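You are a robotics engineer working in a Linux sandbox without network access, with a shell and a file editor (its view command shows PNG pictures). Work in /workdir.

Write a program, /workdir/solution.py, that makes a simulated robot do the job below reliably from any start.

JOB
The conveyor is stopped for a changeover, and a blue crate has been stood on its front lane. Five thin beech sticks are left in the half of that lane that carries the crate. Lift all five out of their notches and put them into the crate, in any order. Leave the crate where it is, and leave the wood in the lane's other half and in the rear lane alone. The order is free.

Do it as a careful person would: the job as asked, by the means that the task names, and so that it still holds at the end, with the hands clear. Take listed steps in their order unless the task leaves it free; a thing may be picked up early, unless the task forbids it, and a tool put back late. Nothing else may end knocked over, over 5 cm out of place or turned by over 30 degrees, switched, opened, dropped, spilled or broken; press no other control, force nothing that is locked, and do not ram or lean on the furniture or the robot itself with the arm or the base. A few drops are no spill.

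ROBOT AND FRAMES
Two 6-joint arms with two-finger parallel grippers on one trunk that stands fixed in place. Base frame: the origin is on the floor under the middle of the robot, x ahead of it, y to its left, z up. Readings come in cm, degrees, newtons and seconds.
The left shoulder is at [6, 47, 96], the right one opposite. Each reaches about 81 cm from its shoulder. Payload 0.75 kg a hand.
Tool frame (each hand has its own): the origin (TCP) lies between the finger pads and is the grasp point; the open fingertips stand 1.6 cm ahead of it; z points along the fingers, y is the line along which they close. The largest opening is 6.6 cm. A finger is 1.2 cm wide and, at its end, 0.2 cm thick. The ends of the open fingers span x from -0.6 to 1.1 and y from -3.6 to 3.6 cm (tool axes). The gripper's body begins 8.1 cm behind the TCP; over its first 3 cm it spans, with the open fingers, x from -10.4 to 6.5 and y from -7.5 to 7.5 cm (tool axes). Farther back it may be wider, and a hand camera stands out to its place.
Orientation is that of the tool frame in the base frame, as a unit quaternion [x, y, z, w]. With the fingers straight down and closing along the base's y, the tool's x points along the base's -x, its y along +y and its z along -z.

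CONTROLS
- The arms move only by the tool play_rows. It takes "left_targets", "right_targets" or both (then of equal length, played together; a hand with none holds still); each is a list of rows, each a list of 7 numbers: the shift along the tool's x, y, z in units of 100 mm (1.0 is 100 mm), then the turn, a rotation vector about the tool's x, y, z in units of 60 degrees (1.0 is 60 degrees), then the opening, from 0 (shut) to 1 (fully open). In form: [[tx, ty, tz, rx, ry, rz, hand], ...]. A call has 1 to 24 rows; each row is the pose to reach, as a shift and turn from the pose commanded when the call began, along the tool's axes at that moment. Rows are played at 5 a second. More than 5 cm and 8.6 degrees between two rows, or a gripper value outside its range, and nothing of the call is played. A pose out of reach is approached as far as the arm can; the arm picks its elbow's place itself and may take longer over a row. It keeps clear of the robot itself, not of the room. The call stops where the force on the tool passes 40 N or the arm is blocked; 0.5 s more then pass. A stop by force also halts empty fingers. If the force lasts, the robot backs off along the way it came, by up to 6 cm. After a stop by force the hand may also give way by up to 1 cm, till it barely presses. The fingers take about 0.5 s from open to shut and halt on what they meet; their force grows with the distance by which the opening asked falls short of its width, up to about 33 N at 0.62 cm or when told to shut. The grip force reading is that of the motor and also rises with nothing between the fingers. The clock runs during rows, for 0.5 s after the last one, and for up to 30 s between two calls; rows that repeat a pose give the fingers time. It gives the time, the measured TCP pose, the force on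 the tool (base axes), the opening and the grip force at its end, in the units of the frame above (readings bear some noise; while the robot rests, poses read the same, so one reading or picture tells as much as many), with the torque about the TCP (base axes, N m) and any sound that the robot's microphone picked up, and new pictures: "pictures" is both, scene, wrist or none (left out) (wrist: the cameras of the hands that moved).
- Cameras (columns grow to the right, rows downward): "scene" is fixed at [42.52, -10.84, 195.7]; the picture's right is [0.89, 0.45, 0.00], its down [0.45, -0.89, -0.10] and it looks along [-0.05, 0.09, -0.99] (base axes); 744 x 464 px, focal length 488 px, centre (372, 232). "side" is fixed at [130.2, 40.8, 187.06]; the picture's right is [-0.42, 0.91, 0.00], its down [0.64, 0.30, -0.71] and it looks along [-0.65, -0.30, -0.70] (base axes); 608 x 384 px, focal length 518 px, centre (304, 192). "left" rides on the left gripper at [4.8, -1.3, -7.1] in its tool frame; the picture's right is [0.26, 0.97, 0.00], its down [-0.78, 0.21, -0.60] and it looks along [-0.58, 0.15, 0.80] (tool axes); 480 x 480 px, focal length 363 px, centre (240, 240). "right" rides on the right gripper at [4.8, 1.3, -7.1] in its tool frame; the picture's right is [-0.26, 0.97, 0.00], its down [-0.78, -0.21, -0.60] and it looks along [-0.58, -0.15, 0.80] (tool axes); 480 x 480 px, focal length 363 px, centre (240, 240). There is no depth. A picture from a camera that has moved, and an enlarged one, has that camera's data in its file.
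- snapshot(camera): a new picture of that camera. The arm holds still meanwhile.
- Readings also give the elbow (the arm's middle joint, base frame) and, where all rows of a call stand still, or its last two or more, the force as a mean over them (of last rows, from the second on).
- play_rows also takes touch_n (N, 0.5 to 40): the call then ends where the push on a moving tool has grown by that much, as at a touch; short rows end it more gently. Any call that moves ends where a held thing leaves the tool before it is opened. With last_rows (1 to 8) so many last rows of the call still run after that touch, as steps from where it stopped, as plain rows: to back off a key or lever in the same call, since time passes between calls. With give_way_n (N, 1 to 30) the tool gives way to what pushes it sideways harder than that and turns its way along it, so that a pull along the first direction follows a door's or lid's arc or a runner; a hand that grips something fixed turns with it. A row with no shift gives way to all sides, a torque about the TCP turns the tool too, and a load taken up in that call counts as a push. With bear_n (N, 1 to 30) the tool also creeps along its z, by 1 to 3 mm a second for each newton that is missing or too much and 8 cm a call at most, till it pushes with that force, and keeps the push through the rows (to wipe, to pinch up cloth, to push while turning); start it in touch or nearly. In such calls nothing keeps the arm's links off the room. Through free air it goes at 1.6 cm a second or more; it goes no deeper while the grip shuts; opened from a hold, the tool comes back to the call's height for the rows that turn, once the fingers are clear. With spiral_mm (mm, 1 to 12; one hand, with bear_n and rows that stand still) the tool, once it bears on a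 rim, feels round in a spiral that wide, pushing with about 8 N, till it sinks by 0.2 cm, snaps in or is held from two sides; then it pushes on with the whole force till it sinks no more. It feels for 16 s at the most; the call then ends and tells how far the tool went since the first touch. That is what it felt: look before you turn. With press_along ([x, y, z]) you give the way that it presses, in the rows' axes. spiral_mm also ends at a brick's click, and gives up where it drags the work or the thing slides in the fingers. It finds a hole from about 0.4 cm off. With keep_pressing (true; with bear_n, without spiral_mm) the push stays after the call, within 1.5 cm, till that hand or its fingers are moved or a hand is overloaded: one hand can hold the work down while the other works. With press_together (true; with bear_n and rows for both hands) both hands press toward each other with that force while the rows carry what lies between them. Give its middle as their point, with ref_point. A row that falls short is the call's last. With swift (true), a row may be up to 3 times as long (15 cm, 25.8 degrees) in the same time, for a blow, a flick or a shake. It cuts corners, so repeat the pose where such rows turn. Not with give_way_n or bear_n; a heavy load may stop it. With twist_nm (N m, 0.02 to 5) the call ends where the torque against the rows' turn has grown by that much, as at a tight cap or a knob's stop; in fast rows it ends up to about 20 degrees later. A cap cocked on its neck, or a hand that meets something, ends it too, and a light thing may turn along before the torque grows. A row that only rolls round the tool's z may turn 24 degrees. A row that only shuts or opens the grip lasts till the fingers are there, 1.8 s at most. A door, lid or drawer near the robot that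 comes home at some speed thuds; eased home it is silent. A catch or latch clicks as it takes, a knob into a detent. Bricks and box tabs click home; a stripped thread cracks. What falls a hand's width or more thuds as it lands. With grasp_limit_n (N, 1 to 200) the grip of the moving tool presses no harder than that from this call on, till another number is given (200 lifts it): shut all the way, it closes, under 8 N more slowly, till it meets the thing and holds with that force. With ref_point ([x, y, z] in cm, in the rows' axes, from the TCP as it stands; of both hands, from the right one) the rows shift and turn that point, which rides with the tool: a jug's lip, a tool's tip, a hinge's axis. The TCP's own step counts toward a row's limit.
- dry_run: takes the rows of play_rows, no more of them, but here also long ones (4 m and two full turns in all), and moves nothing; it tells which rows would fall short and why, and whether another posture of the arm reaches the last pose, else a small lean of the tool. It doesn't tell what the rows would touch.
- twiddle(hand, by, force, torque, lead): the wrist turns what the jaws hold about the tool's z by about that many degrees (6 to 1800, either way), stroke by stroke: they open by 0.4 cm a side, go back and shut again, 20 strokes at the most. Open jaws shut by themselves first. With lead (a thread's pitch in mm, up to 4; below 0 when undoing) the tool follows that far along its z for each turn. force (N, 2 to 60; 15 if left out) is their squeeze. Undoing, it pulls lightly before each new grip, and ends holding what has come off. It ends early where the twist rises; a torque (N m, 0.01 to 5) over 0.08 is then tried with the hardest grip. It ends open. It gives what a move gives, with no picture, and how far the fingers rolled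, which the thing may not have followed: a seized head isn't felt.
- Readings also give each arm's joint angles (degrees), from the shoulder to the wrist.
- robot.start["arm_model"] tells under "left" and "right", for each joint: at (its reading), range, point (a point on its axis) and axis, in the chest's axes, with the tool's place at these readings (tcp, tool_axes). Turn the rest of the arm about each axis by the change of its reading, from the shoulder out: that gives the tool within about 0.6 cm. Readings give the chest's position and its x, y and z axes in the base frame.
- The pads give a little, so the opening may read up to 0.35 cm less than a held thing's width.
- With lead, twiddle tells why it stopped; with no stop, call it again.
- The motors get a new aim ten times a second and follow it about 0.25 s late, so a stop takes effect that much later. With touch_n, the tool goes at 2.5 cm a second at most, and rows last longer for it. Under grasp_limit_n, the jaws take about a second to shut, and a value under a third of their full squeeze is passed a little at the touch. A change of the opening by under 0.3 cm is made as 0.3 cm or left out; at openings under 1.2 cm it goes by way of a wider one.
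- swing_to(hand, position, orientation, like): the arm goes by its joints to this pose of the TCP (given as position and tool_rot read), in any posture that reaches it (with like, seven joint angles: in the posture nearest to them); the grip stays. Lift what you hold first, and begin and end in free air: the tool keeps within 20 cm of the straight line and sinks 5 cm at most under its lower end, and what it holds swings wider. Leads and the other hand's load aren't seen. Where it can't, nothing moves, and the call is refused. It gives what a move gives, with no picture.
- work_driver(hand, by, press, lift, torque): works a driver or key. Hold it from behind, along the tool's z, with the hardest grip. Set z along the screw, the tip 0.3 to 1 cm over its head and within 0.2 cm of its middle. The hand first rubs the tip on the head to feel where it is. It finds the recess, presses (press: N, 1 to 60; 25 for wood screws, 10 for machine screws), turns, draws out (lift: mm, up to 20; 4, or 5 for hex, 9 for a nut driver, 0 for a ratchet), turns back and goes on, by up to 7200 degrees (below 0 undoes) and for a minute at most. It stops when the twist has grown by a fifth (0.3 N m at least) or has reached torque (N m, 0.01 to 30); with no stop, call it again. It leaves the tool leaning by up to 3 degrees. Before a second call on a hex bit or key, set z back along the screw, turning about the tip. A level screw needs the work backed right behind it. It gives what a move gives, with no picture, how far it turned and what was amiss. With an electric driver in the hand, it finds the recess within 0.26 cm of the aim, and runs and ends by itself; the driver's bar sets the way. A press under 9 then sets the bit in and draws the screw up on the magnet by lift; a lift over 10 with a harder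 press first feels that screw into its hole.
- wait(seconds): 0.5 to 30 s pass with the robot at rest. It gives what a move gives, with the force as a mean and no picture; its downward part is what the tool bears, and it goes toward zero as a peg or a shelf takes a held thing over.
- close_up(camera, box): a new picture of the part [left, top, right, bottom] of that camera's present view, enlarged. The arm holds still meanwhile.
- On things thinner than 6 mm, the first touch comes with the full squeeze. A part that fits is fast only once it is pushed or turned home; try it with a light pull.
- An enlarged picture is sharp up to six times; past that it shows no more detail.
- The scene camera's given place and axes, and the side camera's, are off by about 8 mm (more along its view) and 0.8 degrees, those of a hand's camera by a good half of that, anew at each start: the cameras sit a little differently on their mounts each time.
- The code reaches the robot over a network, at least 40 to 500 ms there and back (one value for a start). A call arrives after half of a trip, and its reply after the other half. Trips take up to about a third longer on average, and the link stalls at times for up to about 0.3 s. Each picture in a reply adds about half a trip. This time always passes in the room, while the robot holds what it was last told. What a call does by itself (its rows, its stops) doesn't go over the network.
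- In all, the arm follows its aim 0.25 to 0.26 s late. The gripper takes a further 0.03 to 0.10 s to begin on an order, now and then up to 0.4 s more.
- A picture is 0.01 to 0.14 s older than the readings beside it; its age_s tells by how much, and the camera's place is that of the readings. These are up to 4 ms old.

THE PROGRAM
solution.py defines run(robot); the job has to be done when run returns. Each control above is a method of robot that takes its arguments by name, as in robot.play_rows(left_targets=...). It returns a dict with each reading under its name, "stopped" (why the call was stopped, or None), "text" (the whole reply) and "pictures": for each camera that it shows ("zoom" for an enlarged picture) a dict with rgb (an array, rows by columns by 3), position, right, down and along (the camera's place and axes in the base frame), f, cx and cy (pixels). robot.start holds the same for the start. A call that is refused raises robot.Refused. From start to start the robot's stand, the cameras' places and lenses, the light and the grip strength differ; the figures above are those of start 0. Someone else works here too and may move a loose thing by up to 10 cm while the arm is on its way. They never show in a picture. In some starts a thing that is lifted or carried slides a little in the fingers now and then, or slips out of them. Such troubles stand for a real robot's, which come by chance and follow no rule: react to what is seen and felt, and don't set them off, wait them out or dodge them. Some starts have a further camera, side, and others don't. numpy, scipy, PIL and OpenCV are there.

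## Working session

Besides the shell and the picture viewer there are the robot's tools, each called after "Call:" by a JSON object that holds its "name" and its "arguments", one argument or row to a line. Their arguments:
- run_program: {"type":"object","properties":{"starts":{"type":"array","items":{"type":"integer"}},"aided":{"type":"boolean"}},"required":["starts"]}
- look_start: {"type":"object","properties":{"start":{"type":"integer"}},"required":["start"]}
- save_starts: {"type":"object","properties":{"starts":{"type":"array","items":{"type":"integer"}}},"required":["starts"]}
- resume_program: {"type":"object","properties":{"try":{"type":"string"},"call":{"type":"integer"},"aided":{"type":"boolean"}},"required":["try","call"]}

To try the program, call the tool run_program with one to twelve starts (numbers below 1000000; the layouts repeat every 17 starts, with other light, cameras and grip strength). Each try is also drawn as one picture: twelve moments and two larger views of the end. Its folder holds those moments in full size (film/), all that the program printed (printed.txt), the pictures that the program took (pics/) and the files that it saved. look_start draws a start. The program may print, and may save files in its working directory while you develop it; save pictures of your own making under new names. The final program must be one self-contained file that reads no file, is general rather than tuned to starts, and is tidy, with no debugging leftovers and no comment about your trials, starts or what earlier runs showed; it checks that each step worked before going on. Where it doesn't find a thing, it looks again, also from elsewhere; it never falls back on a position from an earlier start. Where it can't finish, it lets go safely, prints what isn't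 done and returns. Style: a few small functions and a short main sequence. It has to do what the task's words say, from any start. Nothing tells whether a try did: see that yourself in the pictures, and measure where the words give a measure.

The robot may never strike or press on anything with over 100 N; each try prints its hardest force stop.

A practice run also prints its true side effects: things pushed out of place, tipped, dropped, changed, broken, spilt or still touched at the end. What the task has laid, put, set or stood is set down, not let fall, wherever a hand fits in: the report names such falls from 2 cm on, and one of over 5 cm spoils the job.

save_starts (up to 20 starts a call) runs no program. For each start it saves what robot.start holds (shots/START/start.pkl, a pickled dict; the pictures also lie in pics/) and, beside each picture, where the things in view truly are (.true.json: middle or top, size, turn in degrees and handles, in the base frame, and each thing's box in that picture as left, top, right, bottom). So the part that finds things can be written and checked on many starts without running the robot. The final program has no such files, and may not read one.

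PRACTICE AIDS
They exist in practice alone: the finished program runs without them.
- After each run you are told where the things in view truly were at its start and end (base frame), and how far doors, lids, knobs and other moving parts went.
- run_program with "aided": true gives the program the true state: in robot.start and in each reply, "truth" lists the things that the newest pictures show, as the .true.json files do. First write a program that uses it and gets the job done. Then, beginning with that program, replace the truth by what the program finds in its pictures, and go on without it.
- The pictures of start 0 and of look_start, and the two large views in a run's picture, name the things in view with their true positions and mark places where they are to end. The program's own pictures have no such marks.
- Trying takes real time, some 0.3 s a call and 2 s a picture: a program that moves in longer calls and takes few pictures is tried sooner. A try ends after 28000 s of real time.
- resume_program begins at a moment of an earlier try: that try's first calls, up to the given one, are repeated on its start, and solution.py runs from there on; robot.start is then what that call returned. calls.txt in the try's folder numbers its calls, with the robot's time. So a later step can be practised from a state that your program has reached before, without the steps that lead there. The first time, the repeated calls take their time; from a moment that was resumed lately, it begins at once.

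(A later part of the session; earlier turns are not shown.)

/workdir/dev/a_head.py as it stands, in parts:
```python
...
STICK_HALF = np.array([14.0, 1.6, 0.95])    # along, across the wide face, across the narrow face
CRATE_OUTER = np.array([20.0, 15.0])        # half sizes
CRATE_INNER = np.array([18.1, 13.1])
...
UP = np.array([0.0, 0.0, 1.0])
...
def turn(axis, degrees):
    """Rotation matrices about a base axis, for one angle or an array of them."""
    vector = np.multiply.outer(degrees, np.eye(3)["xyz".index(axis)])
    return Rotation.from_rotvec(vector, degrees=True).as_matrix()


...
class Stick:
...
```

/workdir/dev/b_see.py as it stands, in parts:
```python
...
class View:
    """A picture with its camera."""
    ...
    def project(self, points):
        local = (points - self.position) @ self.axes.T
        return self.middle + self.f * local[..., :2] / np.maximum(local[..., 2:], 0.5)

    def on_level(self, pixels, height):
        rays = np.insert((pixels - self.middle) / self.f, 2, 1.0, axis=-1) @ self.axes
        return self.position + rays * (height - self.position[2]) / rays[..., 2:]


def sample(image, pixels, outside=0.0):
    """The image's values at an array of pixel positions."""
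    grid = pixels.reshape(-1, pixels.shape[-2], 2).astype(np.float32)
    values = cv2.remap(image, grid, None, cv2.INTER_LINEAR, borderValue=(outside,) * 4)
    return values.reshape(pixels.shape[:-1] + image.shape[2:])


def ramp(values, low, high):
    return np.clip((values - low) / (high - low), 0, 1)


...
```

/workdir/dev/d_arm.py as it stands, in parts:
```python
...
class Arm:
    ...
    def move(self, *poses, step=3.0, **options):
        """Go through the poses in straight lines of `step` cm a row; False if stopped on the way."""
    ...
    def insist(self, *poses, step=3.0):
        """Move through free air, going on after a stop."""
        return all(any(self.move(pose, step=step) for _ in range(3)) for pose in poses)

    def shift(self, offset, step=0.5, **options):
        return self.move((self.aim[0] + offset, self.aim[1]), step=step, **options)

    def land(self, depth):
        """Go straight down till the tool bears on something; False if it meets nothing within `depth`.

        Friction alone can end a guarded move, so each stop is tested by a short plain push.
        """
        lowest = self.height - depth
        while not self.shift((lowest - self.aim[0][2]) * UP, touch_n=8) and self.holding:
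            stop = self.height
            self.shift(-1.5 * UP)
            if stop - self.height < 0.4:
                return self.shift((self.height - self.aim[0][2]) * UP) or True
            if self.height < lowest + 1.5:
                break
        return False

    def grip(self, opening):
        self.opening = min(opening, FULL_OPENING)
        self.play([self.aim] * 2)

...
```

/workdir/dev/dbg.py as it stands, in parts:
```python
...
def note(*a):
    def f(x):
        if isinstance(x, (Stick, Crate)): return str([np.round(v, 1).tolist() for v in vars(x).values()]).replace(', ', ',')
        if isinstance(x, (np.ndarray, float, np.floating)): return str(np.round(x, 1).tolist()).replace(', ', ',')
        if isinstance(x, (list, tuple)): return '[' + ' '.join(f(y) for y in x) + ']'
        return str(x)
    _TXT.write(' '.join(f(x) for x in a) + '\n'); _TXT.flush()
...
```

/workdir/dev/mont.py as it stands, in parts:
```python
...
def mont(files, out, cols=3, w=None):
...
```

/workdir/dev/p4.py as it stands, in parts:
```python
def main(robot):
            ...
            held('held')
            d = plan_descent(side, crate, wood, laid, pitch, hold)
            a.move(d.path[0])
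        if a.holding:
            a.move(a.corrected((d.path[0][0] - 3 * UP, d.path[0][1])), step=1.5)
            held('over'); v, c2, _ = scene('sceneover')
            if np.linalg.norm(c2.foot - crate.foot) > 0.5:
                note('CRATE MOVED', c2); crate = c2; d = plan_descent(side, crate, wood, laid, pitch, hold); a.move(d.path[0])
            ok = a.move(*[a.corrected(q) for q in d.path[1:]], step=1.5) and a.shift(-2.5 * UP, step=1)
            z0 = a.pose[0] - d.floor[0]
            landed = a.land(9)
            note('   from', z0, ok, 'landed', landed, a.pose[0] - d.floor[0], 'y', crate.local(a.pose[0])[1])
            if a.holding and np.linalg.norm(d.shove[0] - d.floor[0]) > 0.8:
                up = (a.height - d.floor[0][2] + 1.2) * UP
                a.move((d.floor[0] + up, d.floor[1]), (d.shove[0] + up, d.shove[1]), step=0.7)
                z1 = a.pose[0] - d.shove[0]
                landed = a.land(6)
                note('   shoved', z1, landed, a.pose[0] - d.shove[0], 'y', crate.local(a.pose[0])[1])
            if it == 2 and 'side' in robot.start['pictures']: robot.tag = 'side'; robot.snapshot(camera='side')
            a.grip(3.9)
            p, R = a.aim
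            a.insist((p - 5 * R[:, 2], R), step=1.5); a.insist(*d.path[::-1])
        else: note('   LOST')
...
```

View /workdir/runs/008_start11/film.png

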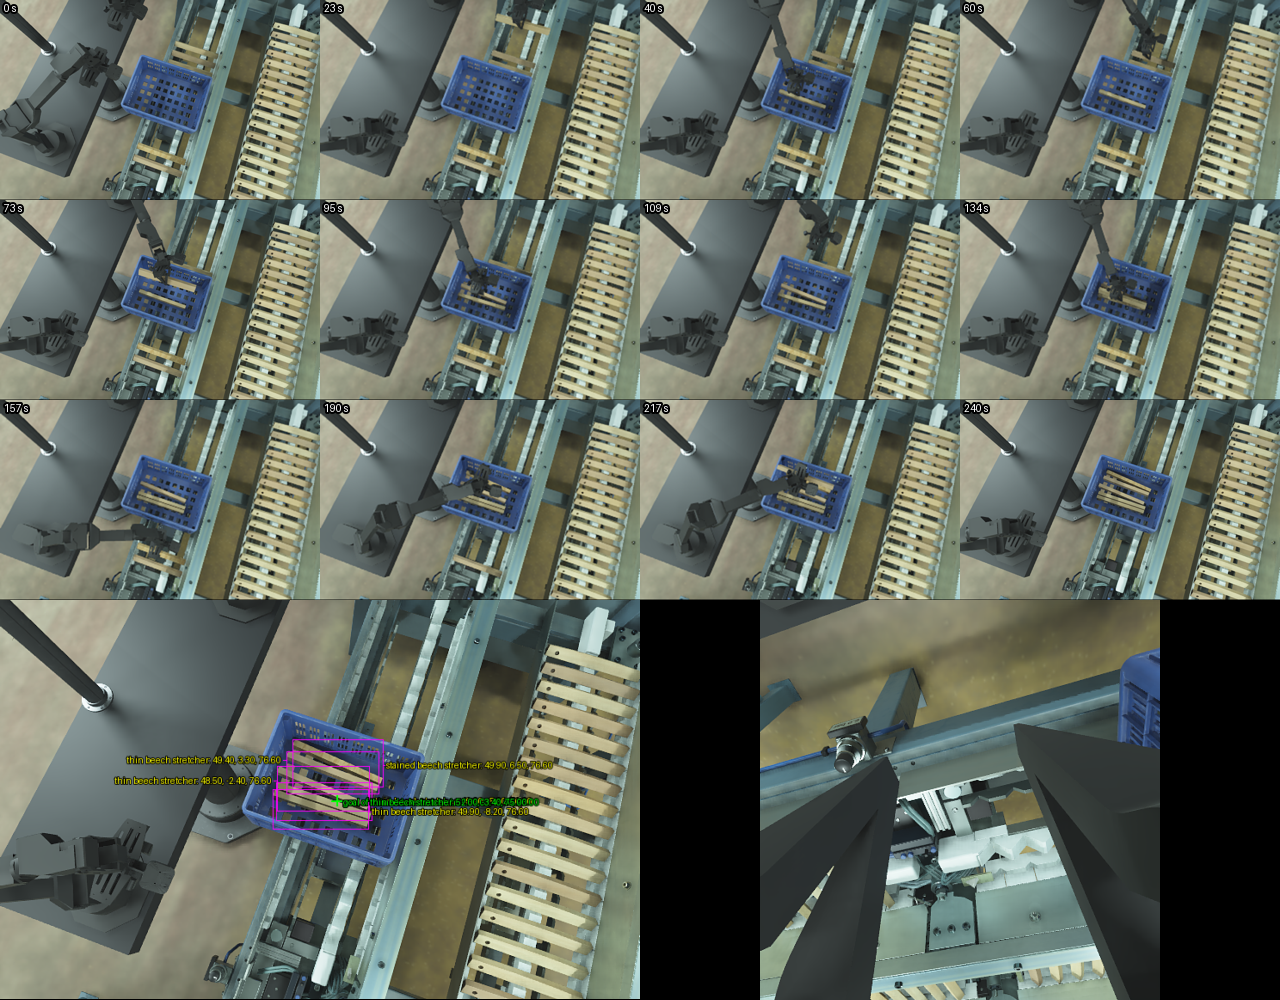

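```bash
cd /workdir; python3 - <<'E'
s=open('dev/d_arm.py').read()
a=s.index('    def land'); b=s.index('    def grip')
s=s[:a]+'''    def land(self, depth):
        """Step straight down till the tool stays behind its command; False if nothing bears it within `depth`."""
        lags = []
        rec = []
        for _ in range(int(depth / 0.6)):
            self.shift(-0.6 * UP, step=0.3)
            lags.append(self.height - self.aim[0][2])
            rec.append('%.1f/%.1f/%.0f' % (self.height, lags[-1], self.reply[self.side + '_force'][2]))
            if len(lags) > 2 and lags[-1] - lags[-3] > 0.85:
                note('     ', ' '.join(rec))
                self.shift(lags[-1] * UP)
                return True
        note('     NO', ' '.join(rec))
        return False

'''+s[b:]
open('dev/d_arm.py','w').write(s)
s=open('dev/p4.py').read()
s=s.replace("a.move((d.floor[0] + up, d.floor[1]), (d.shove[0] + up, d.shove[1]), step=0.7)","a.insist((d.floor[0] + up, d.floor[1]), (d.shove[0] + up, d.shove[1]), step=0.7)")
s=s.replace("a.shift(-2.5 * UP, step=1)","a.shift(-2 * UP, step=1)")
open('dev/p4.py','w').write(s)
E
cat dev/a_head.py dev/b_see.py dev/c_plan.py dev/d_arm.py dev/dbg.py dev/p4.py > solution.py
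```

```text
(no output)
```

Call:
{"name": "run_program", "arguments": {
  "starts": [28,13,6],
  "aided": true
}}

```text
start 28: the program ran to its end; ended at 283 s after 207 calls; force stops 0; side effects: none; picture: runs/009_start28/film.png
truly, at the start (base frame, cm): thin beech stretcher middle [59.5, 20.1, 72.5], turned 0.0 degrees; good crate top [52.0, -3.5, 75.0], turned 0.0 degrees; thin beech stretcher middle [59.6, 26.8, 72.5], turned 0.0 degrees; thin beech stretcher middle [59.4, 33.6, 72.5], turned 0.0 degrees; stained beech stretcher middle [59.4, -33.8, 72.5], turned 0.0 degrees; thin beech stretcher middle [59.6, -40.6, 72.5], turned 0.0 degrees; blue crate middle [52.0, -3.5, 82.3], turned 0.0 degrees
truly, at the end (base frame, cm): thin beech stretcher middle [47.9, -6.5, 76.6], turned 0.0 degrees; good crate top [51.6, -3.1, 75.0], turned 0.0 degrees; thin beech stretcher middle [49.0, -9.4, 76.6], turned 3.0 degrees; thin beech stretcher middle [49.2, -11.4, 76.6], turned 3.0 degrees; stained beech stretcher middle [49.1, 3.9, 76.6], turned -2.0 degrees; thin beech stretcher middle [49.2, -0.6, 76.6], turned 1.0 degrees
truly, parts that move: walking beam slides from 0 (shut) to 67 (open) mm: 0 at the start, 0 to 0 on the way, 0 at the end; beam lift slides from 0 (shut) to 61 (open) mm: -0 at the start, -0 to -0 on the way, -0 at the end; pressure knob turns from 0 (shut) to 1440 (open) degrees: 1440 at the start, 1440 to 1440 on the way, 1440 at the end

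start 13: the program ran to its end; ended at 285 s after 222 calls; force stops 0; side effects: none; picture: runs/009_start13/film.png
truly, at the start (base frame, cm): thin beech stretcher middle [54.5, 25.1, 72.5], turned 0.0 degrees; good crate top [47.0, 1.5, 75.0], turned 0.0 degrees; thin beech stretcher middle [54.6, 31.8, 72.5], turned 0.0 degrees; thin beech stretcher middle [54.4, 38.6, 72.5], turned 0.0 degrees; stained beech stretcher middle [54.4, -28.8, 72.5], turned 0.0 degrees; thin beech stretcher middle [54.6, -35.6, 72.5], turned 0.0 degrees; blue crate middle [47.0, 1.5, 82.3], turned 0.0 degrees
truly, at the end (base frame, cm): thin beech stretcher middle [45.5, 9.7, 76.6], turned -6.0 degrees; good crate top [46.7, 1.8, 75.0], turned 0.0 degrees; thin beech stretcher middle [44.3, -4.8, 76.6], turned -1.0 degrees; thin beech stretcher middle [44.8, -7.5, 76.6], turned 1.0 degrees; stained beech stretcher middle [44.6, -0.3, 76.6], turned 10.0 degrees; thin beech stretcher middle [44.2, 4.9, 76.6], turned 0.0 degrees; pressure knob middle [32.5, -55.7, 70.5], turned to 1440.0 degrees (shut 0.0, open 1440.0)
truly, parts that move: pressure knob turns from 0 (shut) to 1440 (open) degrees: 1440 at the start, 1440 to 1440 on the way, 1440 at the end; walking beam slides from 0 (shut) to 67 (open) mm: 0 at the start, 0 to 0 on the way, 0 at the end; beam lift slides from 0 (shut) to 61 (open) mm: -0 at the start, -0 to -0 on the way, -0 at the end

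start 6: the program ran to its end; ended at 297 s after 223 calls; force stops 0; side effects: none; picture: runs/009_start6/film.png
truly, at the start (base frame, cm): thin beech stretcher middle [49.5, 25.1, 72.5], turned 0.0 degrees; good crate top [42.0, 1.5, 75.0], turned 0.0 degrees; thin beech stretcher middle [49.6, 31.8, 72.5], turned 0.0 degrees; thin beech stretcher middle [49.5, 38.5, 72.5], turned 0.0 degrees; stained beech stretcher middle [49.4, -28.9, 72.5], turned 0.0 degrees; thin beech stretcher middle [49.6, -35.6, 72.5], turned 0.0 degrees; blue crate middle [42.0, 1.5, 82.3], turned 0.0 degrees
truly, at the end (base frame, cm): thin beech stretcher middle [39.8, -1.7, 76.6], turned 2.0 degrees; good crate top [41.8, 1.8, 75.0], turned 0.0 degrees; thin beech stretcher middle [39.6, -5.2, 76.6], turned 4.0 degrees; thin beech stretcher middle [39.5, -8.4, 76.6], turned 3.0 degrees; stained beech stretcher middle [38.8, 8.5, 76.6], turned 0.0 degrees; thin beech stretcher middle [39.4, 3.5, 76.6], turned 0.0 degrees; pressure knob middle [27.5, -55.7, 70.5], turned to 1440.0 degrees (shut 0.0, open 1440.0)
truly, parts that move: pressure knob turns from 0 (shut) to 1440 (open) degrees: 1440 at the start, 1440 to 1440 on the way, 1440 at the end; walking beam slides from 0 (shut) to 67 (open) mm: 0 at the start, 0 to 0 on the way, 0 at the end; beam lift slides from 0 (shut) to 61 (open) mm: -0 at the start, -0 to -0 on the way, -0 at the end
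```

```bash
cd /workdir; cat runs/009_start28/trace.txt runs/009_start13/trace.txt | grep -v -e '^crate' -e 'held hold' | cut -c1-230; grep -h -e LOST -e MOVED -e '#' runs/009_start6/trace.txt
```

```text
left pitch 24 lean 15.0 gap 16.4 err [0.0,-0.1,0.0] w 1.8 1.8
   over hold [-0.1,-0.3,-0.8] yaw 0.0 tilt 52 ext 4.5 w 1.8
      81.0/0.4/4 80.2/0.2/4 79.8/0.4/4 79.1/0.3/4 78.4/0.2/4 77.7/0.1/4 77.0/0.0/5 76.9/0.5/8 76.9/1.1/12
   from [0.0,-0.2,5.6] True landed True [0.2,-0.3,1.0] y -1.1
left pitch 24 lean 15.0 gap 9.4 err [0.1,0.0,0.1] w 1.8 1.8
   over hold [-0.1,-0.3,-1.0] yaw 0.0 tilt 56 ext 5.9 w 1.8
      80.8/-0.1/4 80.2/-0.0/3 79.6/-0.1/3 79.0/-0.0/4 78.5/0.1/3 77.8/-0.0/4 77.2/-0.1/4 76.8/0.1/7 76.8/0.7/9 76.8/1.3/15
   from [0.1,0.1,5.7] True landed True [0.3,-0.1,0.9] y 2.9
      77.2/-0.2/3 76.9/0.1/7 76.9/0.7/8
   shoved [-0.2,0.6,1.3] True [-0.1,0.3,1.0] y -2.0
left pitch 24 lean 20.0 gap 3.1 err [-0.2,0.0,0.1] w 1.8 1.8
   over hold [0.4,-0.4,-0.8] yaw 2.0 tilt 61 ext 8.1 w 1.8
      80.8/-0.2/3 80.4/-0.1/4 79.7/-0.1/4 79.1/-0.1/5 78.6/-0.0/4 78.1/0.0/5 77.5/0.0/5 76.9/0.1/6 76.7/0.5/9 76.8/1.1/14
   from [-0.2,0.0,5.8] True landed True [0.0,-0.1,0.9] y 2.8
      77.0/-0.4/4 76.9/0.1/7 76.9/0.7/13
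   shoved [-0.1,0.8,1.5] True [-0.1,0.5,1.0] y -1.8
right pitch 18 lean 15.0 gap 3.5 err [-0.0,-0.0,0.0] w 1.8 1.8
   over hold [0.1,0.0,-0.7] yaw -3.0 tilt 127 ext 5.3 w 1.8
      81.1/0.4/4 80.1/0.1/3 79.7/0.2/4 79.1/0.2/4 78.4/0.2/4 77.8/0.2/4 77.2/0.2/4 77.1/0.6/6 77.1/1.2/10
   from [0.0,0.1,5.6] True landed True [0.1,0.4,1.2] y 6.2
right pitch 24 lean 15.0 gap 10.4 err [0.0,-0.0,0.1] w 1.8 1.8
   over hold [-0.1,-0.0,-0.9] yaw 0.0 tilt 120 ext 4.3 w 1.8
      80.8/-0.4/4 80.3/-0.3/4 79.7/-0.3/5 79.2/-0.2/4 78.6/-0.2/4 78.0/-0.3/4 77.8/0.2/8 77.6/0.6/10
   from [-0.1,-0.3,5.3] True landed True [0.1,0.2,1.7] y 2.9
end [[-3.4 76.6 0.0 90] [-6.3 76.6 3.0 90] [-8.3 76.6 3.0 90] [7.0 76.6 -2.0 90] [2.5 76.6 1.0 90]] [[51.6,-3.1,73.8],0.0]
left pitch 12 lean 25.0 gap 18.2 err [-0.1,-0.1,0.0] w 1.8 1.8
   over hold [0.1,1.0,-0.2] yaw 0.0 tilt 60 ext 4.5 w 1.8
      81.0/0.2/5 80.3/0.1/4 79.8/0.2/4 79.3/0.3/4 78.7/0.3/4 78.1/0.3/4 77.5/0.3/6 77.5/0.9/10 77.5/1.5/15
   from [0.2,-0.0,5.8] True landed True [0.3,-0.3,1.6] y -4.1
      78.0/-0.1/5 77.6/0.1/6 77.6/0.7/8 77.6/1.3/13
   shoved [0.0,0.6,2.4] True [0.3,0.1,1.7] y -5.7
left pitch 12 lean 25.0 gap 11.2 err [-0.0,0.1,-0.1] w 1.8 1.8
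   over hold [-0.1,0.8,-0.2] yaw 0.0 tilt 70 ext 4.1 w 1.8
      81.1/-0.4/4 80.6/-0.3/5 79.9/-0.5/4 79.2/-0.5/3 78.7/-0.4/4 78.2/-0.4/5 77.5/-0.4/3 77.3/-0.1/8 77.2/0.5/11
   from [0.1,0.1,5.8] True landed True [0.1,-0.2,1.4] y -0.3
      77.6/-0.3/7 77.6/0.3/12 77.6/0.9/15
   shoved [-0.6,1.1,1.7] True [-0.2,0.7,1.7] y -5.1
left pitch 12 lean 25.0 gap 4.4 err [0.0,-0.1,0.1] w 1.8 1.8
   over hold [0.0,0.8,-0.4] yaw -1.0 tilt 81 ext 3.9 w 1.8
      81.0/-0.0/4 80.4/0.0/4 79.7/-0.1/3 79.2/0.0/4 78.7/0.1/4 77.8/-0.2/4 77.2/-0.1/3 77.1/0.3/9 77.1/0.9/13
   from [-0.3,-0.0,5.8] True landed True [-0.1,-0.1,1.2] y 4.0
      77.4/-0.3/3 77.3/0.2/8 77.3/0.8/11
   shoved [-0.5,1.2,1.5] True [-0.1,0.7,1.4] y -2.0
right pitch 24 lean 15.0 gap 3.5 err [0.1,-0.0,-0.0] w 1.8 1.8
   over hold [0.1,-0.1,-0.7] yaw -3.0 tilt 97 ext 6.6 w 1.8
      80.8/0.0/4 80.3/0.1/4 79.8/0.2/5 79.1/0.2/3 78.5/0.2/4 77.9/0.1/4 77.5/0.4/4 76.9/0.3/5 76.7/0.7/11 76.7/1.3/14
   from [-0.0,0.1,5.7] True landed True [0.1,0.3,0.8] y -2.2
      77.0/-0.3/5 77.0/0.3/8 77.0/0.9/12
   shoved [0.0,-1.1,1.7] True [0.3,-0.6,1.1] y 3.1
right pitch 24 lean 15.0 gap 10.3 err [0.0,0.0,-0.0] w 1.8 1.8
   over hold [0.1,-0.3,-0.8] yaw -1.0 tilt 116 ext 4.7 w 1.8
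      81.1/-0.2/4 80.5/-0.1/4 80.0/-0.1/3 79.1/-0.3/3 78.7/-0.2/5 78.2/-0.0/4 77.8/0.1/6 77.6/0.6/9 77.0/0.5/9 76.9/1.1/14 76.9/1.7/16
   from [-0.1,-0.2,5.9] True landed True [0.1,0.3,1.1] y 4.0
end [[7.9 76.6 -6.0 90] [-6.6 76.6 -1.0 90] [-9.3 76.6 1.0 90] [-2.1 76.6 10.0 90] [3.1 76.6 0.0 90]] [[46.7,1.8,73.8],0.0]
```

```bash
cd /workdir; cat > dev/data.py <<'E'
import pickle, glob, numpy as np
def true_sticks(T):
    return [(np.array(t['centre']), t['yaw'], t['tilt'], t['foot_top_z'][1]-t['foot_top_z'][0], t['name']) for t in T or [] if 'stretcher' in t['name']]
def entries(tags, runs='runs/00[89]_*'):
    for r in sorted(sum([glob.glob(x) for x in runs.split()],[])):
        try: L=pickle.load(open(r+'/log.pkl','rb'))
        except Exception: continue
        for e in L:
            if e['tag'] in tags:
                cam=list(e['pictures'])[0]
                yield r.split('/')[1], e, cam, e['pictures'][cam]
E
python3 - <<'E'
import sys; sys.path.insert(0,'dev')
from data import *; from mont import mont
ims=[]
for tag in ('look','hover9','hover4'):
    L=[(r,p['rgb']) for r,e,c,p in entries([tag])]
    print(tag,len(L))
    ims+=[L[i][1] for i in (0,8,14,19,24,30)]
mont(ims,'v/a.png',6,320)
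E
```

```text
look 32
hover9 32
hover4 32
```

View /workdir/v/a.png

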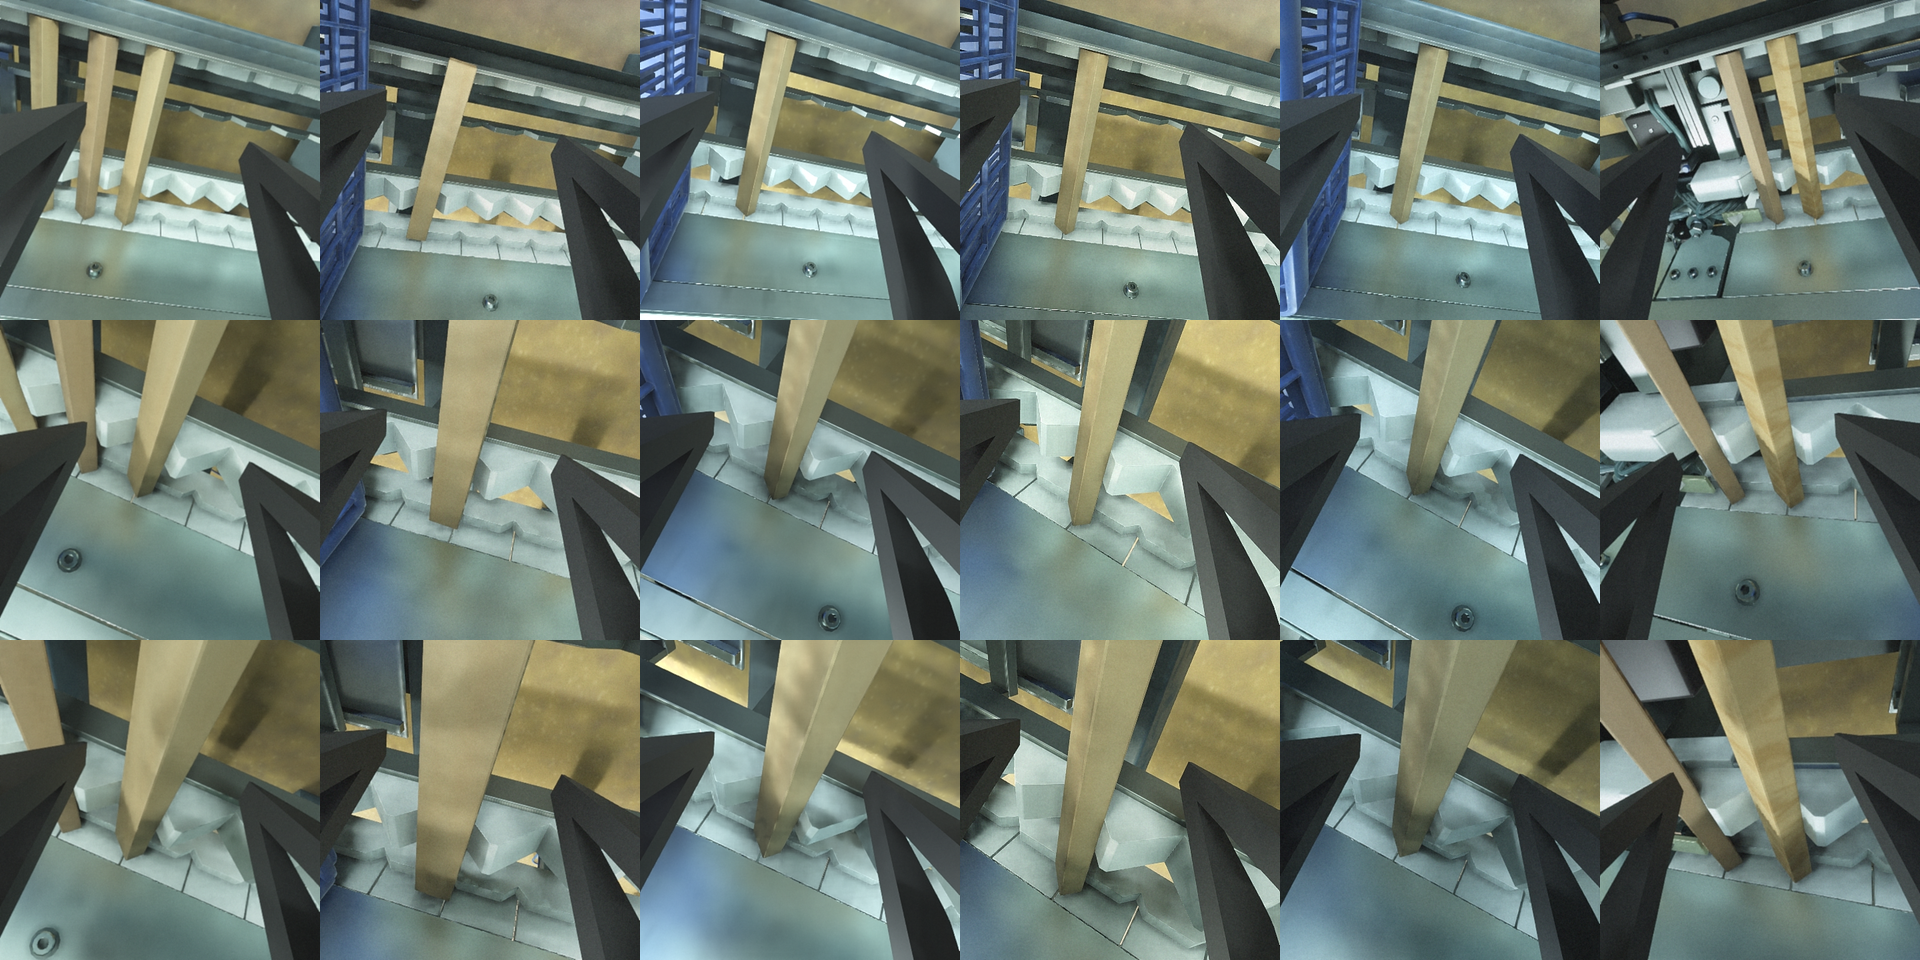

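```bash
cd /workdir; cat > dev/b2_stick.py <<'E'
def woodness(colours):
    red, green, blue = np.moveaxis(colours, -1, 0)
    return ramp((red - blue) / (red + 15), 0.03, 0.14) * ramp((red - green) / (red + 15), -0.12, -0.04)


def stick_lines(view, poses):
    """For poses (x, y, z, yaw, slope, spin): each stick's axis and the way across it as the camera sees it,
    and the middles of its left outline, its nearest long edge and its right outline."""
    axes = turn("z", poses[:, 3]) @ turn("y", poses[:, 4]) @ turn("x", poses[:, 5])
    centres, along = poses[:, :3], axes[..., 0]
    across = np.cross(view.position - centres, along)
    across /= np.linalg.norm(across, axis=-1, keepdims=True)
    toward = np.cross(along, across)
    corners = (np.array([[0, 1, 1], [0, 1, -1], [0, -1, -1], [0, -1, 1]]) * (STICK_HALF - BEVEL)) @ np.swapaxes(axes, 1, 2)
    depths = np.einsum("nki,ni->nk", (view.position - centres)[:, None] - corners, toward)
    bearings = np.einsum("nki,ni->nk", corners, across) / depths
    chosen = np.stack([bearings.argmin(axis=1), depths.argmin(axis=1), bearings.argmax(axis=1)], axis=1)
    rounding = BEVEL * np.stack([-across, toward, across], axis=1)
    return along, across, centres[:, None] + np.take_along_axis(corners, chosen[..., None], axis=1) + rounding


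def stick_score(view, image, poses, reach, stations=24):
    """How well the picture shows a wooden bar at each pose, with its edges within `reach` pixels."""
    along, across, lines = stick_lines(view, poses)

    def contrast(points, outward):
        """The colour step out of wood at these points, and whether they are in the picture."""
        pixels = view.project(points)
        way = view.project(points + 0.1 * outward) - pixels
        way *= reach / np.linalg.norm(way, axis=-1, keepdims=True)
        inner, outer = sample(image, pixels - way), sample(image, pixels + way)
        step = np.linalg.norm(inner - outer, axis=-1)
        return woodness(inner) * step / (step + 25), view.shows(pixels)

    def mean(values, shown):
        return (values * shown).sum(axis=-1) / np.maximum(shown.sum(axis=-1), 0.3 * shown.shape[-1])

    lengthwise = np.linspace(-0.96, 0.96, stations)[:, None] * STICK_HALF[0] * along[:, None, None]
    left, ridge, right = mean(*contrast(lines[:, :, None] + lengthwise,
                                        np.array([-1, 1, 1])[:, None, None] * across[:, None, None])).T
    parts = np.array([[0.7, 0.3, 0], [0.3, 0.7, 0], [0, 0.7, 0.3], [0, 0.3, 0.7]])
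    ways = np.array([-1, 1])[:, None, None] * along[:, None, None]
    ends = mean(*contrast((parts @ lines)[:, None] + STICK_HALF[0] * ways, ways)).sum(axis=1)
    clear = ramp(np.minimum(*np.abs(np.einsum("nki,ni->kn", np.diff(lines, axis=1), across))), 0.2, 0.5)
    return np.sqrt(left * right) * (1 + 0.15 * ends + 0.4 * ridge * clear)


def fit_stick(view, guess, spread, reaches=(5, 3, 1.5)):
    """Refine a stick's pose within about `spread` (x, y, z, yaw, slope, spin); also gives its score."""
    random = np.random.default_rng(0)
    prior = np.array([*guess.centre, guess.yaw, guess.slope, guess.spin])
    pose, scatter = np.zeros(6), np.eye(6)
    for reach in reaches:
        image = cv2.GaussianBlur(view.rgb, (0, 0), reach / 2.2)
        for _ in range(6):
            trials = np.vstack([pose, random.multivariate_normal(pose, scatter, 400)])
            scores = stick_score(view, image, prior + trials * spread, reach)
            best = np.argsort(0.004 * (trials ** 2).sum(axis=1) - scores)[:30]
            scatter = 0.3 * scatter + 0.7 * (trials[best] - pose).T @ (trials[best] - pose) / len(best)
            pose = trials[best].mean(axis=0)
    pose = prior + pose * spread
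    return Stick(pose[:3], *pose[3:]), scores.max()


E
python3 - <<'E'
s=open('/workdir/dev/b_see.py').read()
s=s.replace('''    def on_level(''','''    def shows(self, pixels):
        return np.all(np.abs(pixels - self.middle) < self.middle - 5, axis=-1)

    def on_level(''')
open('/workdir/dev/b_see.py','w').write(s)
s=open('/workdir/dev/a_head.py').read()
s=s.replace("CRATE_OUTER =","BEVEL = 0.2                                 # radius of a stick's long edges\nCRATE_OUTER =",1)
open('/workdir/dev/a_head.py','w').write(s)
E
cat > dev/t_fit.py <<'E'
import sys,time; sys.path.insert(0,'dev')
from data import *; from mont import mont
exec(''.join(open('dev/'+f).read() for f in ('a_head.py','b_see.py','b2_stick.py')))
def draw(view,sticks,col=(255,0,255),S=1,img=None):
    im=cv2.resize(view.rgb.astype(np.uint8),None,fx=S,fy=S,interpolation=cv2.INTER_CUBIC) if img is None else img
    for s in sticks:
        al,ac,L=stick_lines(view,np.array([[*s.centre,s.yaw,s.slope,s.spin]])); al=al[0]; L=L[0]
        P=lambda p: tuple(int(x) for x in np.round(((view.project(p)+0.5)*S-0.5)*16))
        for l in L:
            for t in np.arange(-14,14,2.0): cv2.line(im,P(l+t*al),P(l+(t+0.8)*al),col,1,cv2.LINE_AA,4)
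        for e in (-14,14):
            for k in (0,1): cv2.line(im,P(L[k]+e*al),P(L[k+1]+e*al),col,1,cv2.LINE_AA,4)
    return im
if __name__=='__main__':
  ims=[]; E={}
  for r,e,cam,p in entries(['look','hover9','hover4']):
    v=View(p); tcp=np.array(e[cam+'_position'])
    T=min(true_sticks(e['truth']),key=lambda t:np.linalg.norm(t[0]-tcp-[8*(e['tag']=='look'),0,0]))
    t=time.time()
    if e['tag']=='look':
        g=max((fit_stick(v,Stick(T[0]+[0,dy,0],T[1],0,T[2]),np.array([1.5,.7,1.5,3,3,10])) for dy in (-1.5,0,1.5)),key=lambda x:x[1]); s,sc=g
    else: s,sc=fit_stick(v,s,np.array([1,0.8,1,2,2,8]),(10,5,2.5))
    err=np.array([*(s.centre-T[0]),s.yaw-T[1],s.slope,s.spin-T[2],sc]); E.setdefault((e['tag'],cam),[]).append(err)
    if len(sys.argv)>1: print(r,cam,e['tag'],np.round(err,2),round(time.time()-t,1))
    ims.append(draw(v,[s]))
  np.set_printoptions(precision=2,suppress=True)
  for k,v in E.items(): print(k,'mean',np.mean(v,0),'sd',np.std(v,0),'min',np.min(v,0)[-1].round(2))
  mont([ims[3*i+j] for j in range(3) for i in (0,8,14,30)],'v/a.png',4)
E
python3 dev/t_fit.py v | awk 'NR<=36 || NR>96'
```

```text
Traceback (most recent call last):
  File "/workdir/dev/t_fit.py", line 17, in <module>
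    v=View(p); tcp=np.array(e[cam+'_position'])
                            ~^^^^^^^^^^^^^^^^^
KeyError: 'left_position'
```

View /workdir/v/a.png

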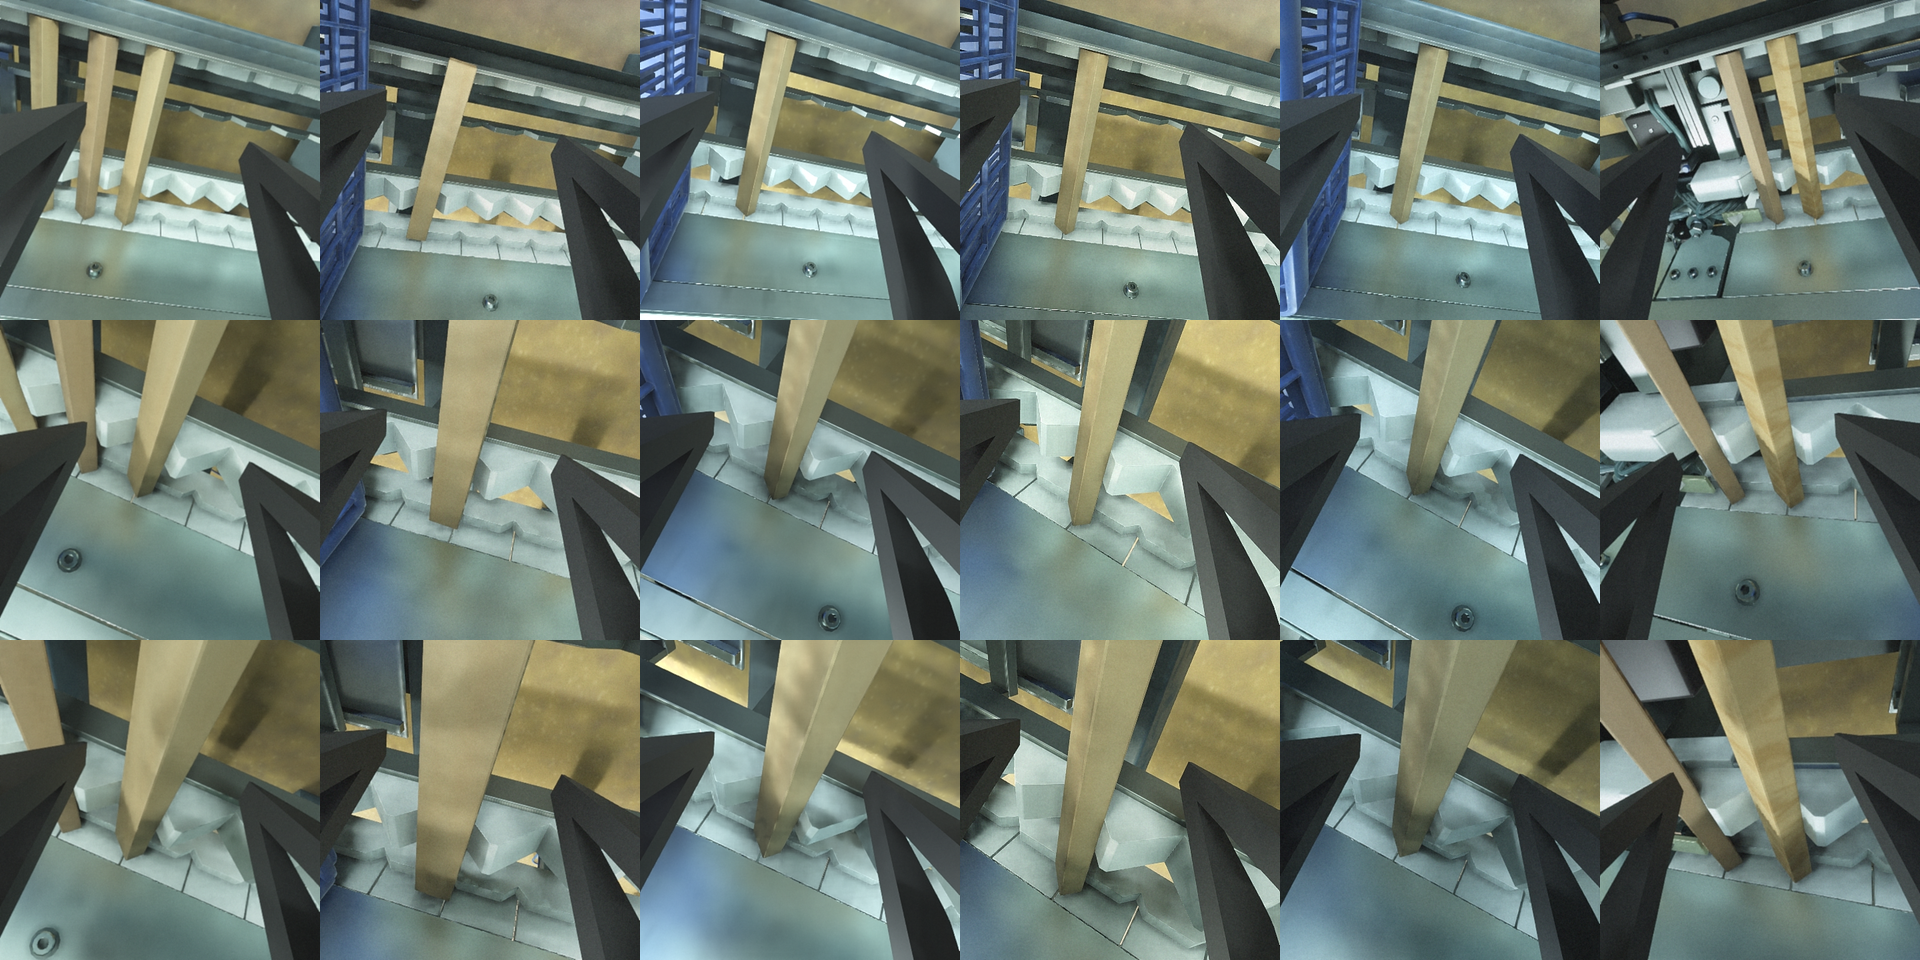

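```bash
cd /workdir; cat >> dev/data.py <<'E'
def tool_pose(cam,p):
    s=1 if cam=='left' else -1
    A=np.array([[0.26*s,0.97,0],[-0.78,0.21*s,-0.60],[-0.58,0.15*s,0.80]]); u,_,vt=np.linalg.svd(A); A=u@vt
    B=np.array([p['right'],p['down'],p['along']]); R=B.T@A
    return np.array(p['position'])-R@np.array([4.8,-1.3*s,-7.1]), R
E
sed -i "s/tcp=np.array(e\[cam+'_position'\])/tcp=tool_pose(cam,p)[0]/" dev/t_fit.py; python3 dev/t_fit.py v | awk 'NR<=36 || NR>96'
```

```text
008_start11 left look [-0.48  0.73 -0.07  1.15  1.51 -1.92  1.1 ] 0.6
008_start11 left hover9 [-0.55  0.23  0.2   1.02  1.65 -1.23  0.98] 0.2
008_start11 left hover4 [-1.4   0.2   0.21  1.04  0.9  -1.09  0.89] 0.2
008_start11 left look [-0.53  1.   -0.55  1.14 -0.56 -5.14  1.03] 0.6
008_start11 left hover9 [-2.99  0.42 -0.16  1.14  0.33 -1.34  0.89] 0.2
008_start11 left hover4 [-2.71  0.46  0.21  1.37  1.33  0.4   0.81] 0.2
008_start11 left look [-0.5   0.96  0.65  1.41  4.24  2.05  1.07] 0.6
008_start11 left hover9 [-1.1   0.59  0.56  0.83  3.42  2.36  0.9 ] 0.2
008_start11 left hover4 [-1.7   0.51  0.34  1.23  2.    3.13  0.8 ] 0.2
008_start11 right look [-0.46  0.36 -0.21  1.48 -1.07 -3.37  1.1 ] 0.6
008_start11 right hover9 [-0.72 -0.11  0.27  1.15  0.46 -0.07  0.99] 0.2
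008_start11 right hover4 [-1.07 -0.05  0.36  0.95  0.65  0.53  0.94] 0.2
008_start11 right look [-0.44  0.49  0.3   1.33  1.62 -0.41  1.1 ] 0.6
008_start11 right hover9 [-2.09 -0.09  0.35 -0.34  3.06 -0.22  0.88] 0.2
008_start11 right hover4 [-3.27  0.06  0.29 -1.45  5.27  5.55  0.78] 0.2
008_start3 left look [ 1.6  -0.27  1.57  2.11 -4.43 -2.18  1.05] 0.6
008_start3 left hover9 [ 0.15  1.21  0.64  3.74 -1.66  1.8   0.92] 0.2
008_start3 left hover4 [-0.41  1.1   0.77  3.61 -1.34  2.88  0.96] 0.2
008_start3 left look [ 1.42 -0.71  1.85  2.13 -3.12 -1.35  0.96] 0.6
008_start3 left hover9 [-0.18  0.99  0.89  3.89 -2.34  1.94  0.89] 0.2
008_start3 left hover4 [-0.98  0.91  0.88  3.8  -2.43  2.73  0.93] 0.2
008_start3 left look [ 1.25 -1.16  1.7   2.26 -2.88 -1.63  1.  ] 0.7
008_start3 left hover9 [ 0.41  0.67  1.02  3.34 -1.61  1.22  0.91] 0.2
008_start3 left hover4 [-0.7   0.62  0.89  3.7  -2.62  1.76  0.88] 0.2
008_start3 left look [ 1.57 -0.96  0.93  1.97 -1.54  2.37  0.97] 0.6
008_start3 left hover9 [ 0.59 -0.58  0.69  3.53 -1.77 -4.89  0.89] 0.2
008_start3 left hover4 [-0.31 -0.2   1.18  2.7   0.22 -5.34  0.85] 0.2
008_start3 right look [-1.05  0.58  0.38 -0.42  0.02 -3.03  1.17] 0.6
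008_start3 right hover9 [-1.29  0.37  0.6  -1.01  0.64  0.11  1.05] 0.2
008_start3 right hover4 [-1.93  0.4   0.64 -0.76 -0.08  0.16  1.01] 0.2
008_start3 right look [-0.99  0.7   0.33 -0.54  0.89 -2.12  1.1 ] 0.6
008_start3 right hover9 [-1.4   0.43  0.5  -1.45  1.06  0.48  0.92] 0.2
008_start3 right hover4 [-3.83  0.58  0.21 -3.15  3.63  8.67  0.9 ] 0.2
008_start3 right look [-0.93  0.82  0.72 -0.61 -2.48  2.27  1.08] 0.7
008_start3 right hover9 [-2.57 -0.32  1.28  0.47 -1.82  0.05  0.96] 0.2
008_start3 right hover4 [-2.96 -0.63  1.39  0.09 -2.45 -1.5   0.95] 0.2
('look', 'left') mean [ 0.   -0.37  0.03  0.62 -0.53 -2.11  1.05] sd [0.87 0.85 0.99 1.29 2.29 3.22 0.05] min 0.96
('hover9', 'left') mean [-1.27  0.2   0.13  1.27  0.21 -0.82  0.92] sd [1.31 0.43 0.45 1.41 2.2  2.38 0.04] min 0.85
('hover4', 'left') mean [-2.9   0.24  0.33  1.22  0.96 -0.39  0.88] sd [2.32 0.39 0.36 1.44 2.75 2.65 0.08] min 0.68
('look', 'right') mean [-0.29  0.98 -0.01 -0.02 -0.32 -0.56  1.09] sd [0.63 0.51 0.44 1.05 1.32 2.13 0.05] min 0.98
('hover9', 'right') mean [-1.24  0.19  0.11 -0.41  0.51  1.17  0.95] sd [0.88 0.36 0.51 0.97 1.34 1.62 0.06] min 0.84
('hover4', 'right') mean [-2.6   0.1   0.09 -1.13  1.81  3.49  0.91] sd [1.31 0.45 0.58 1.37 2.11 4.07 0.05] min 0.78
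```

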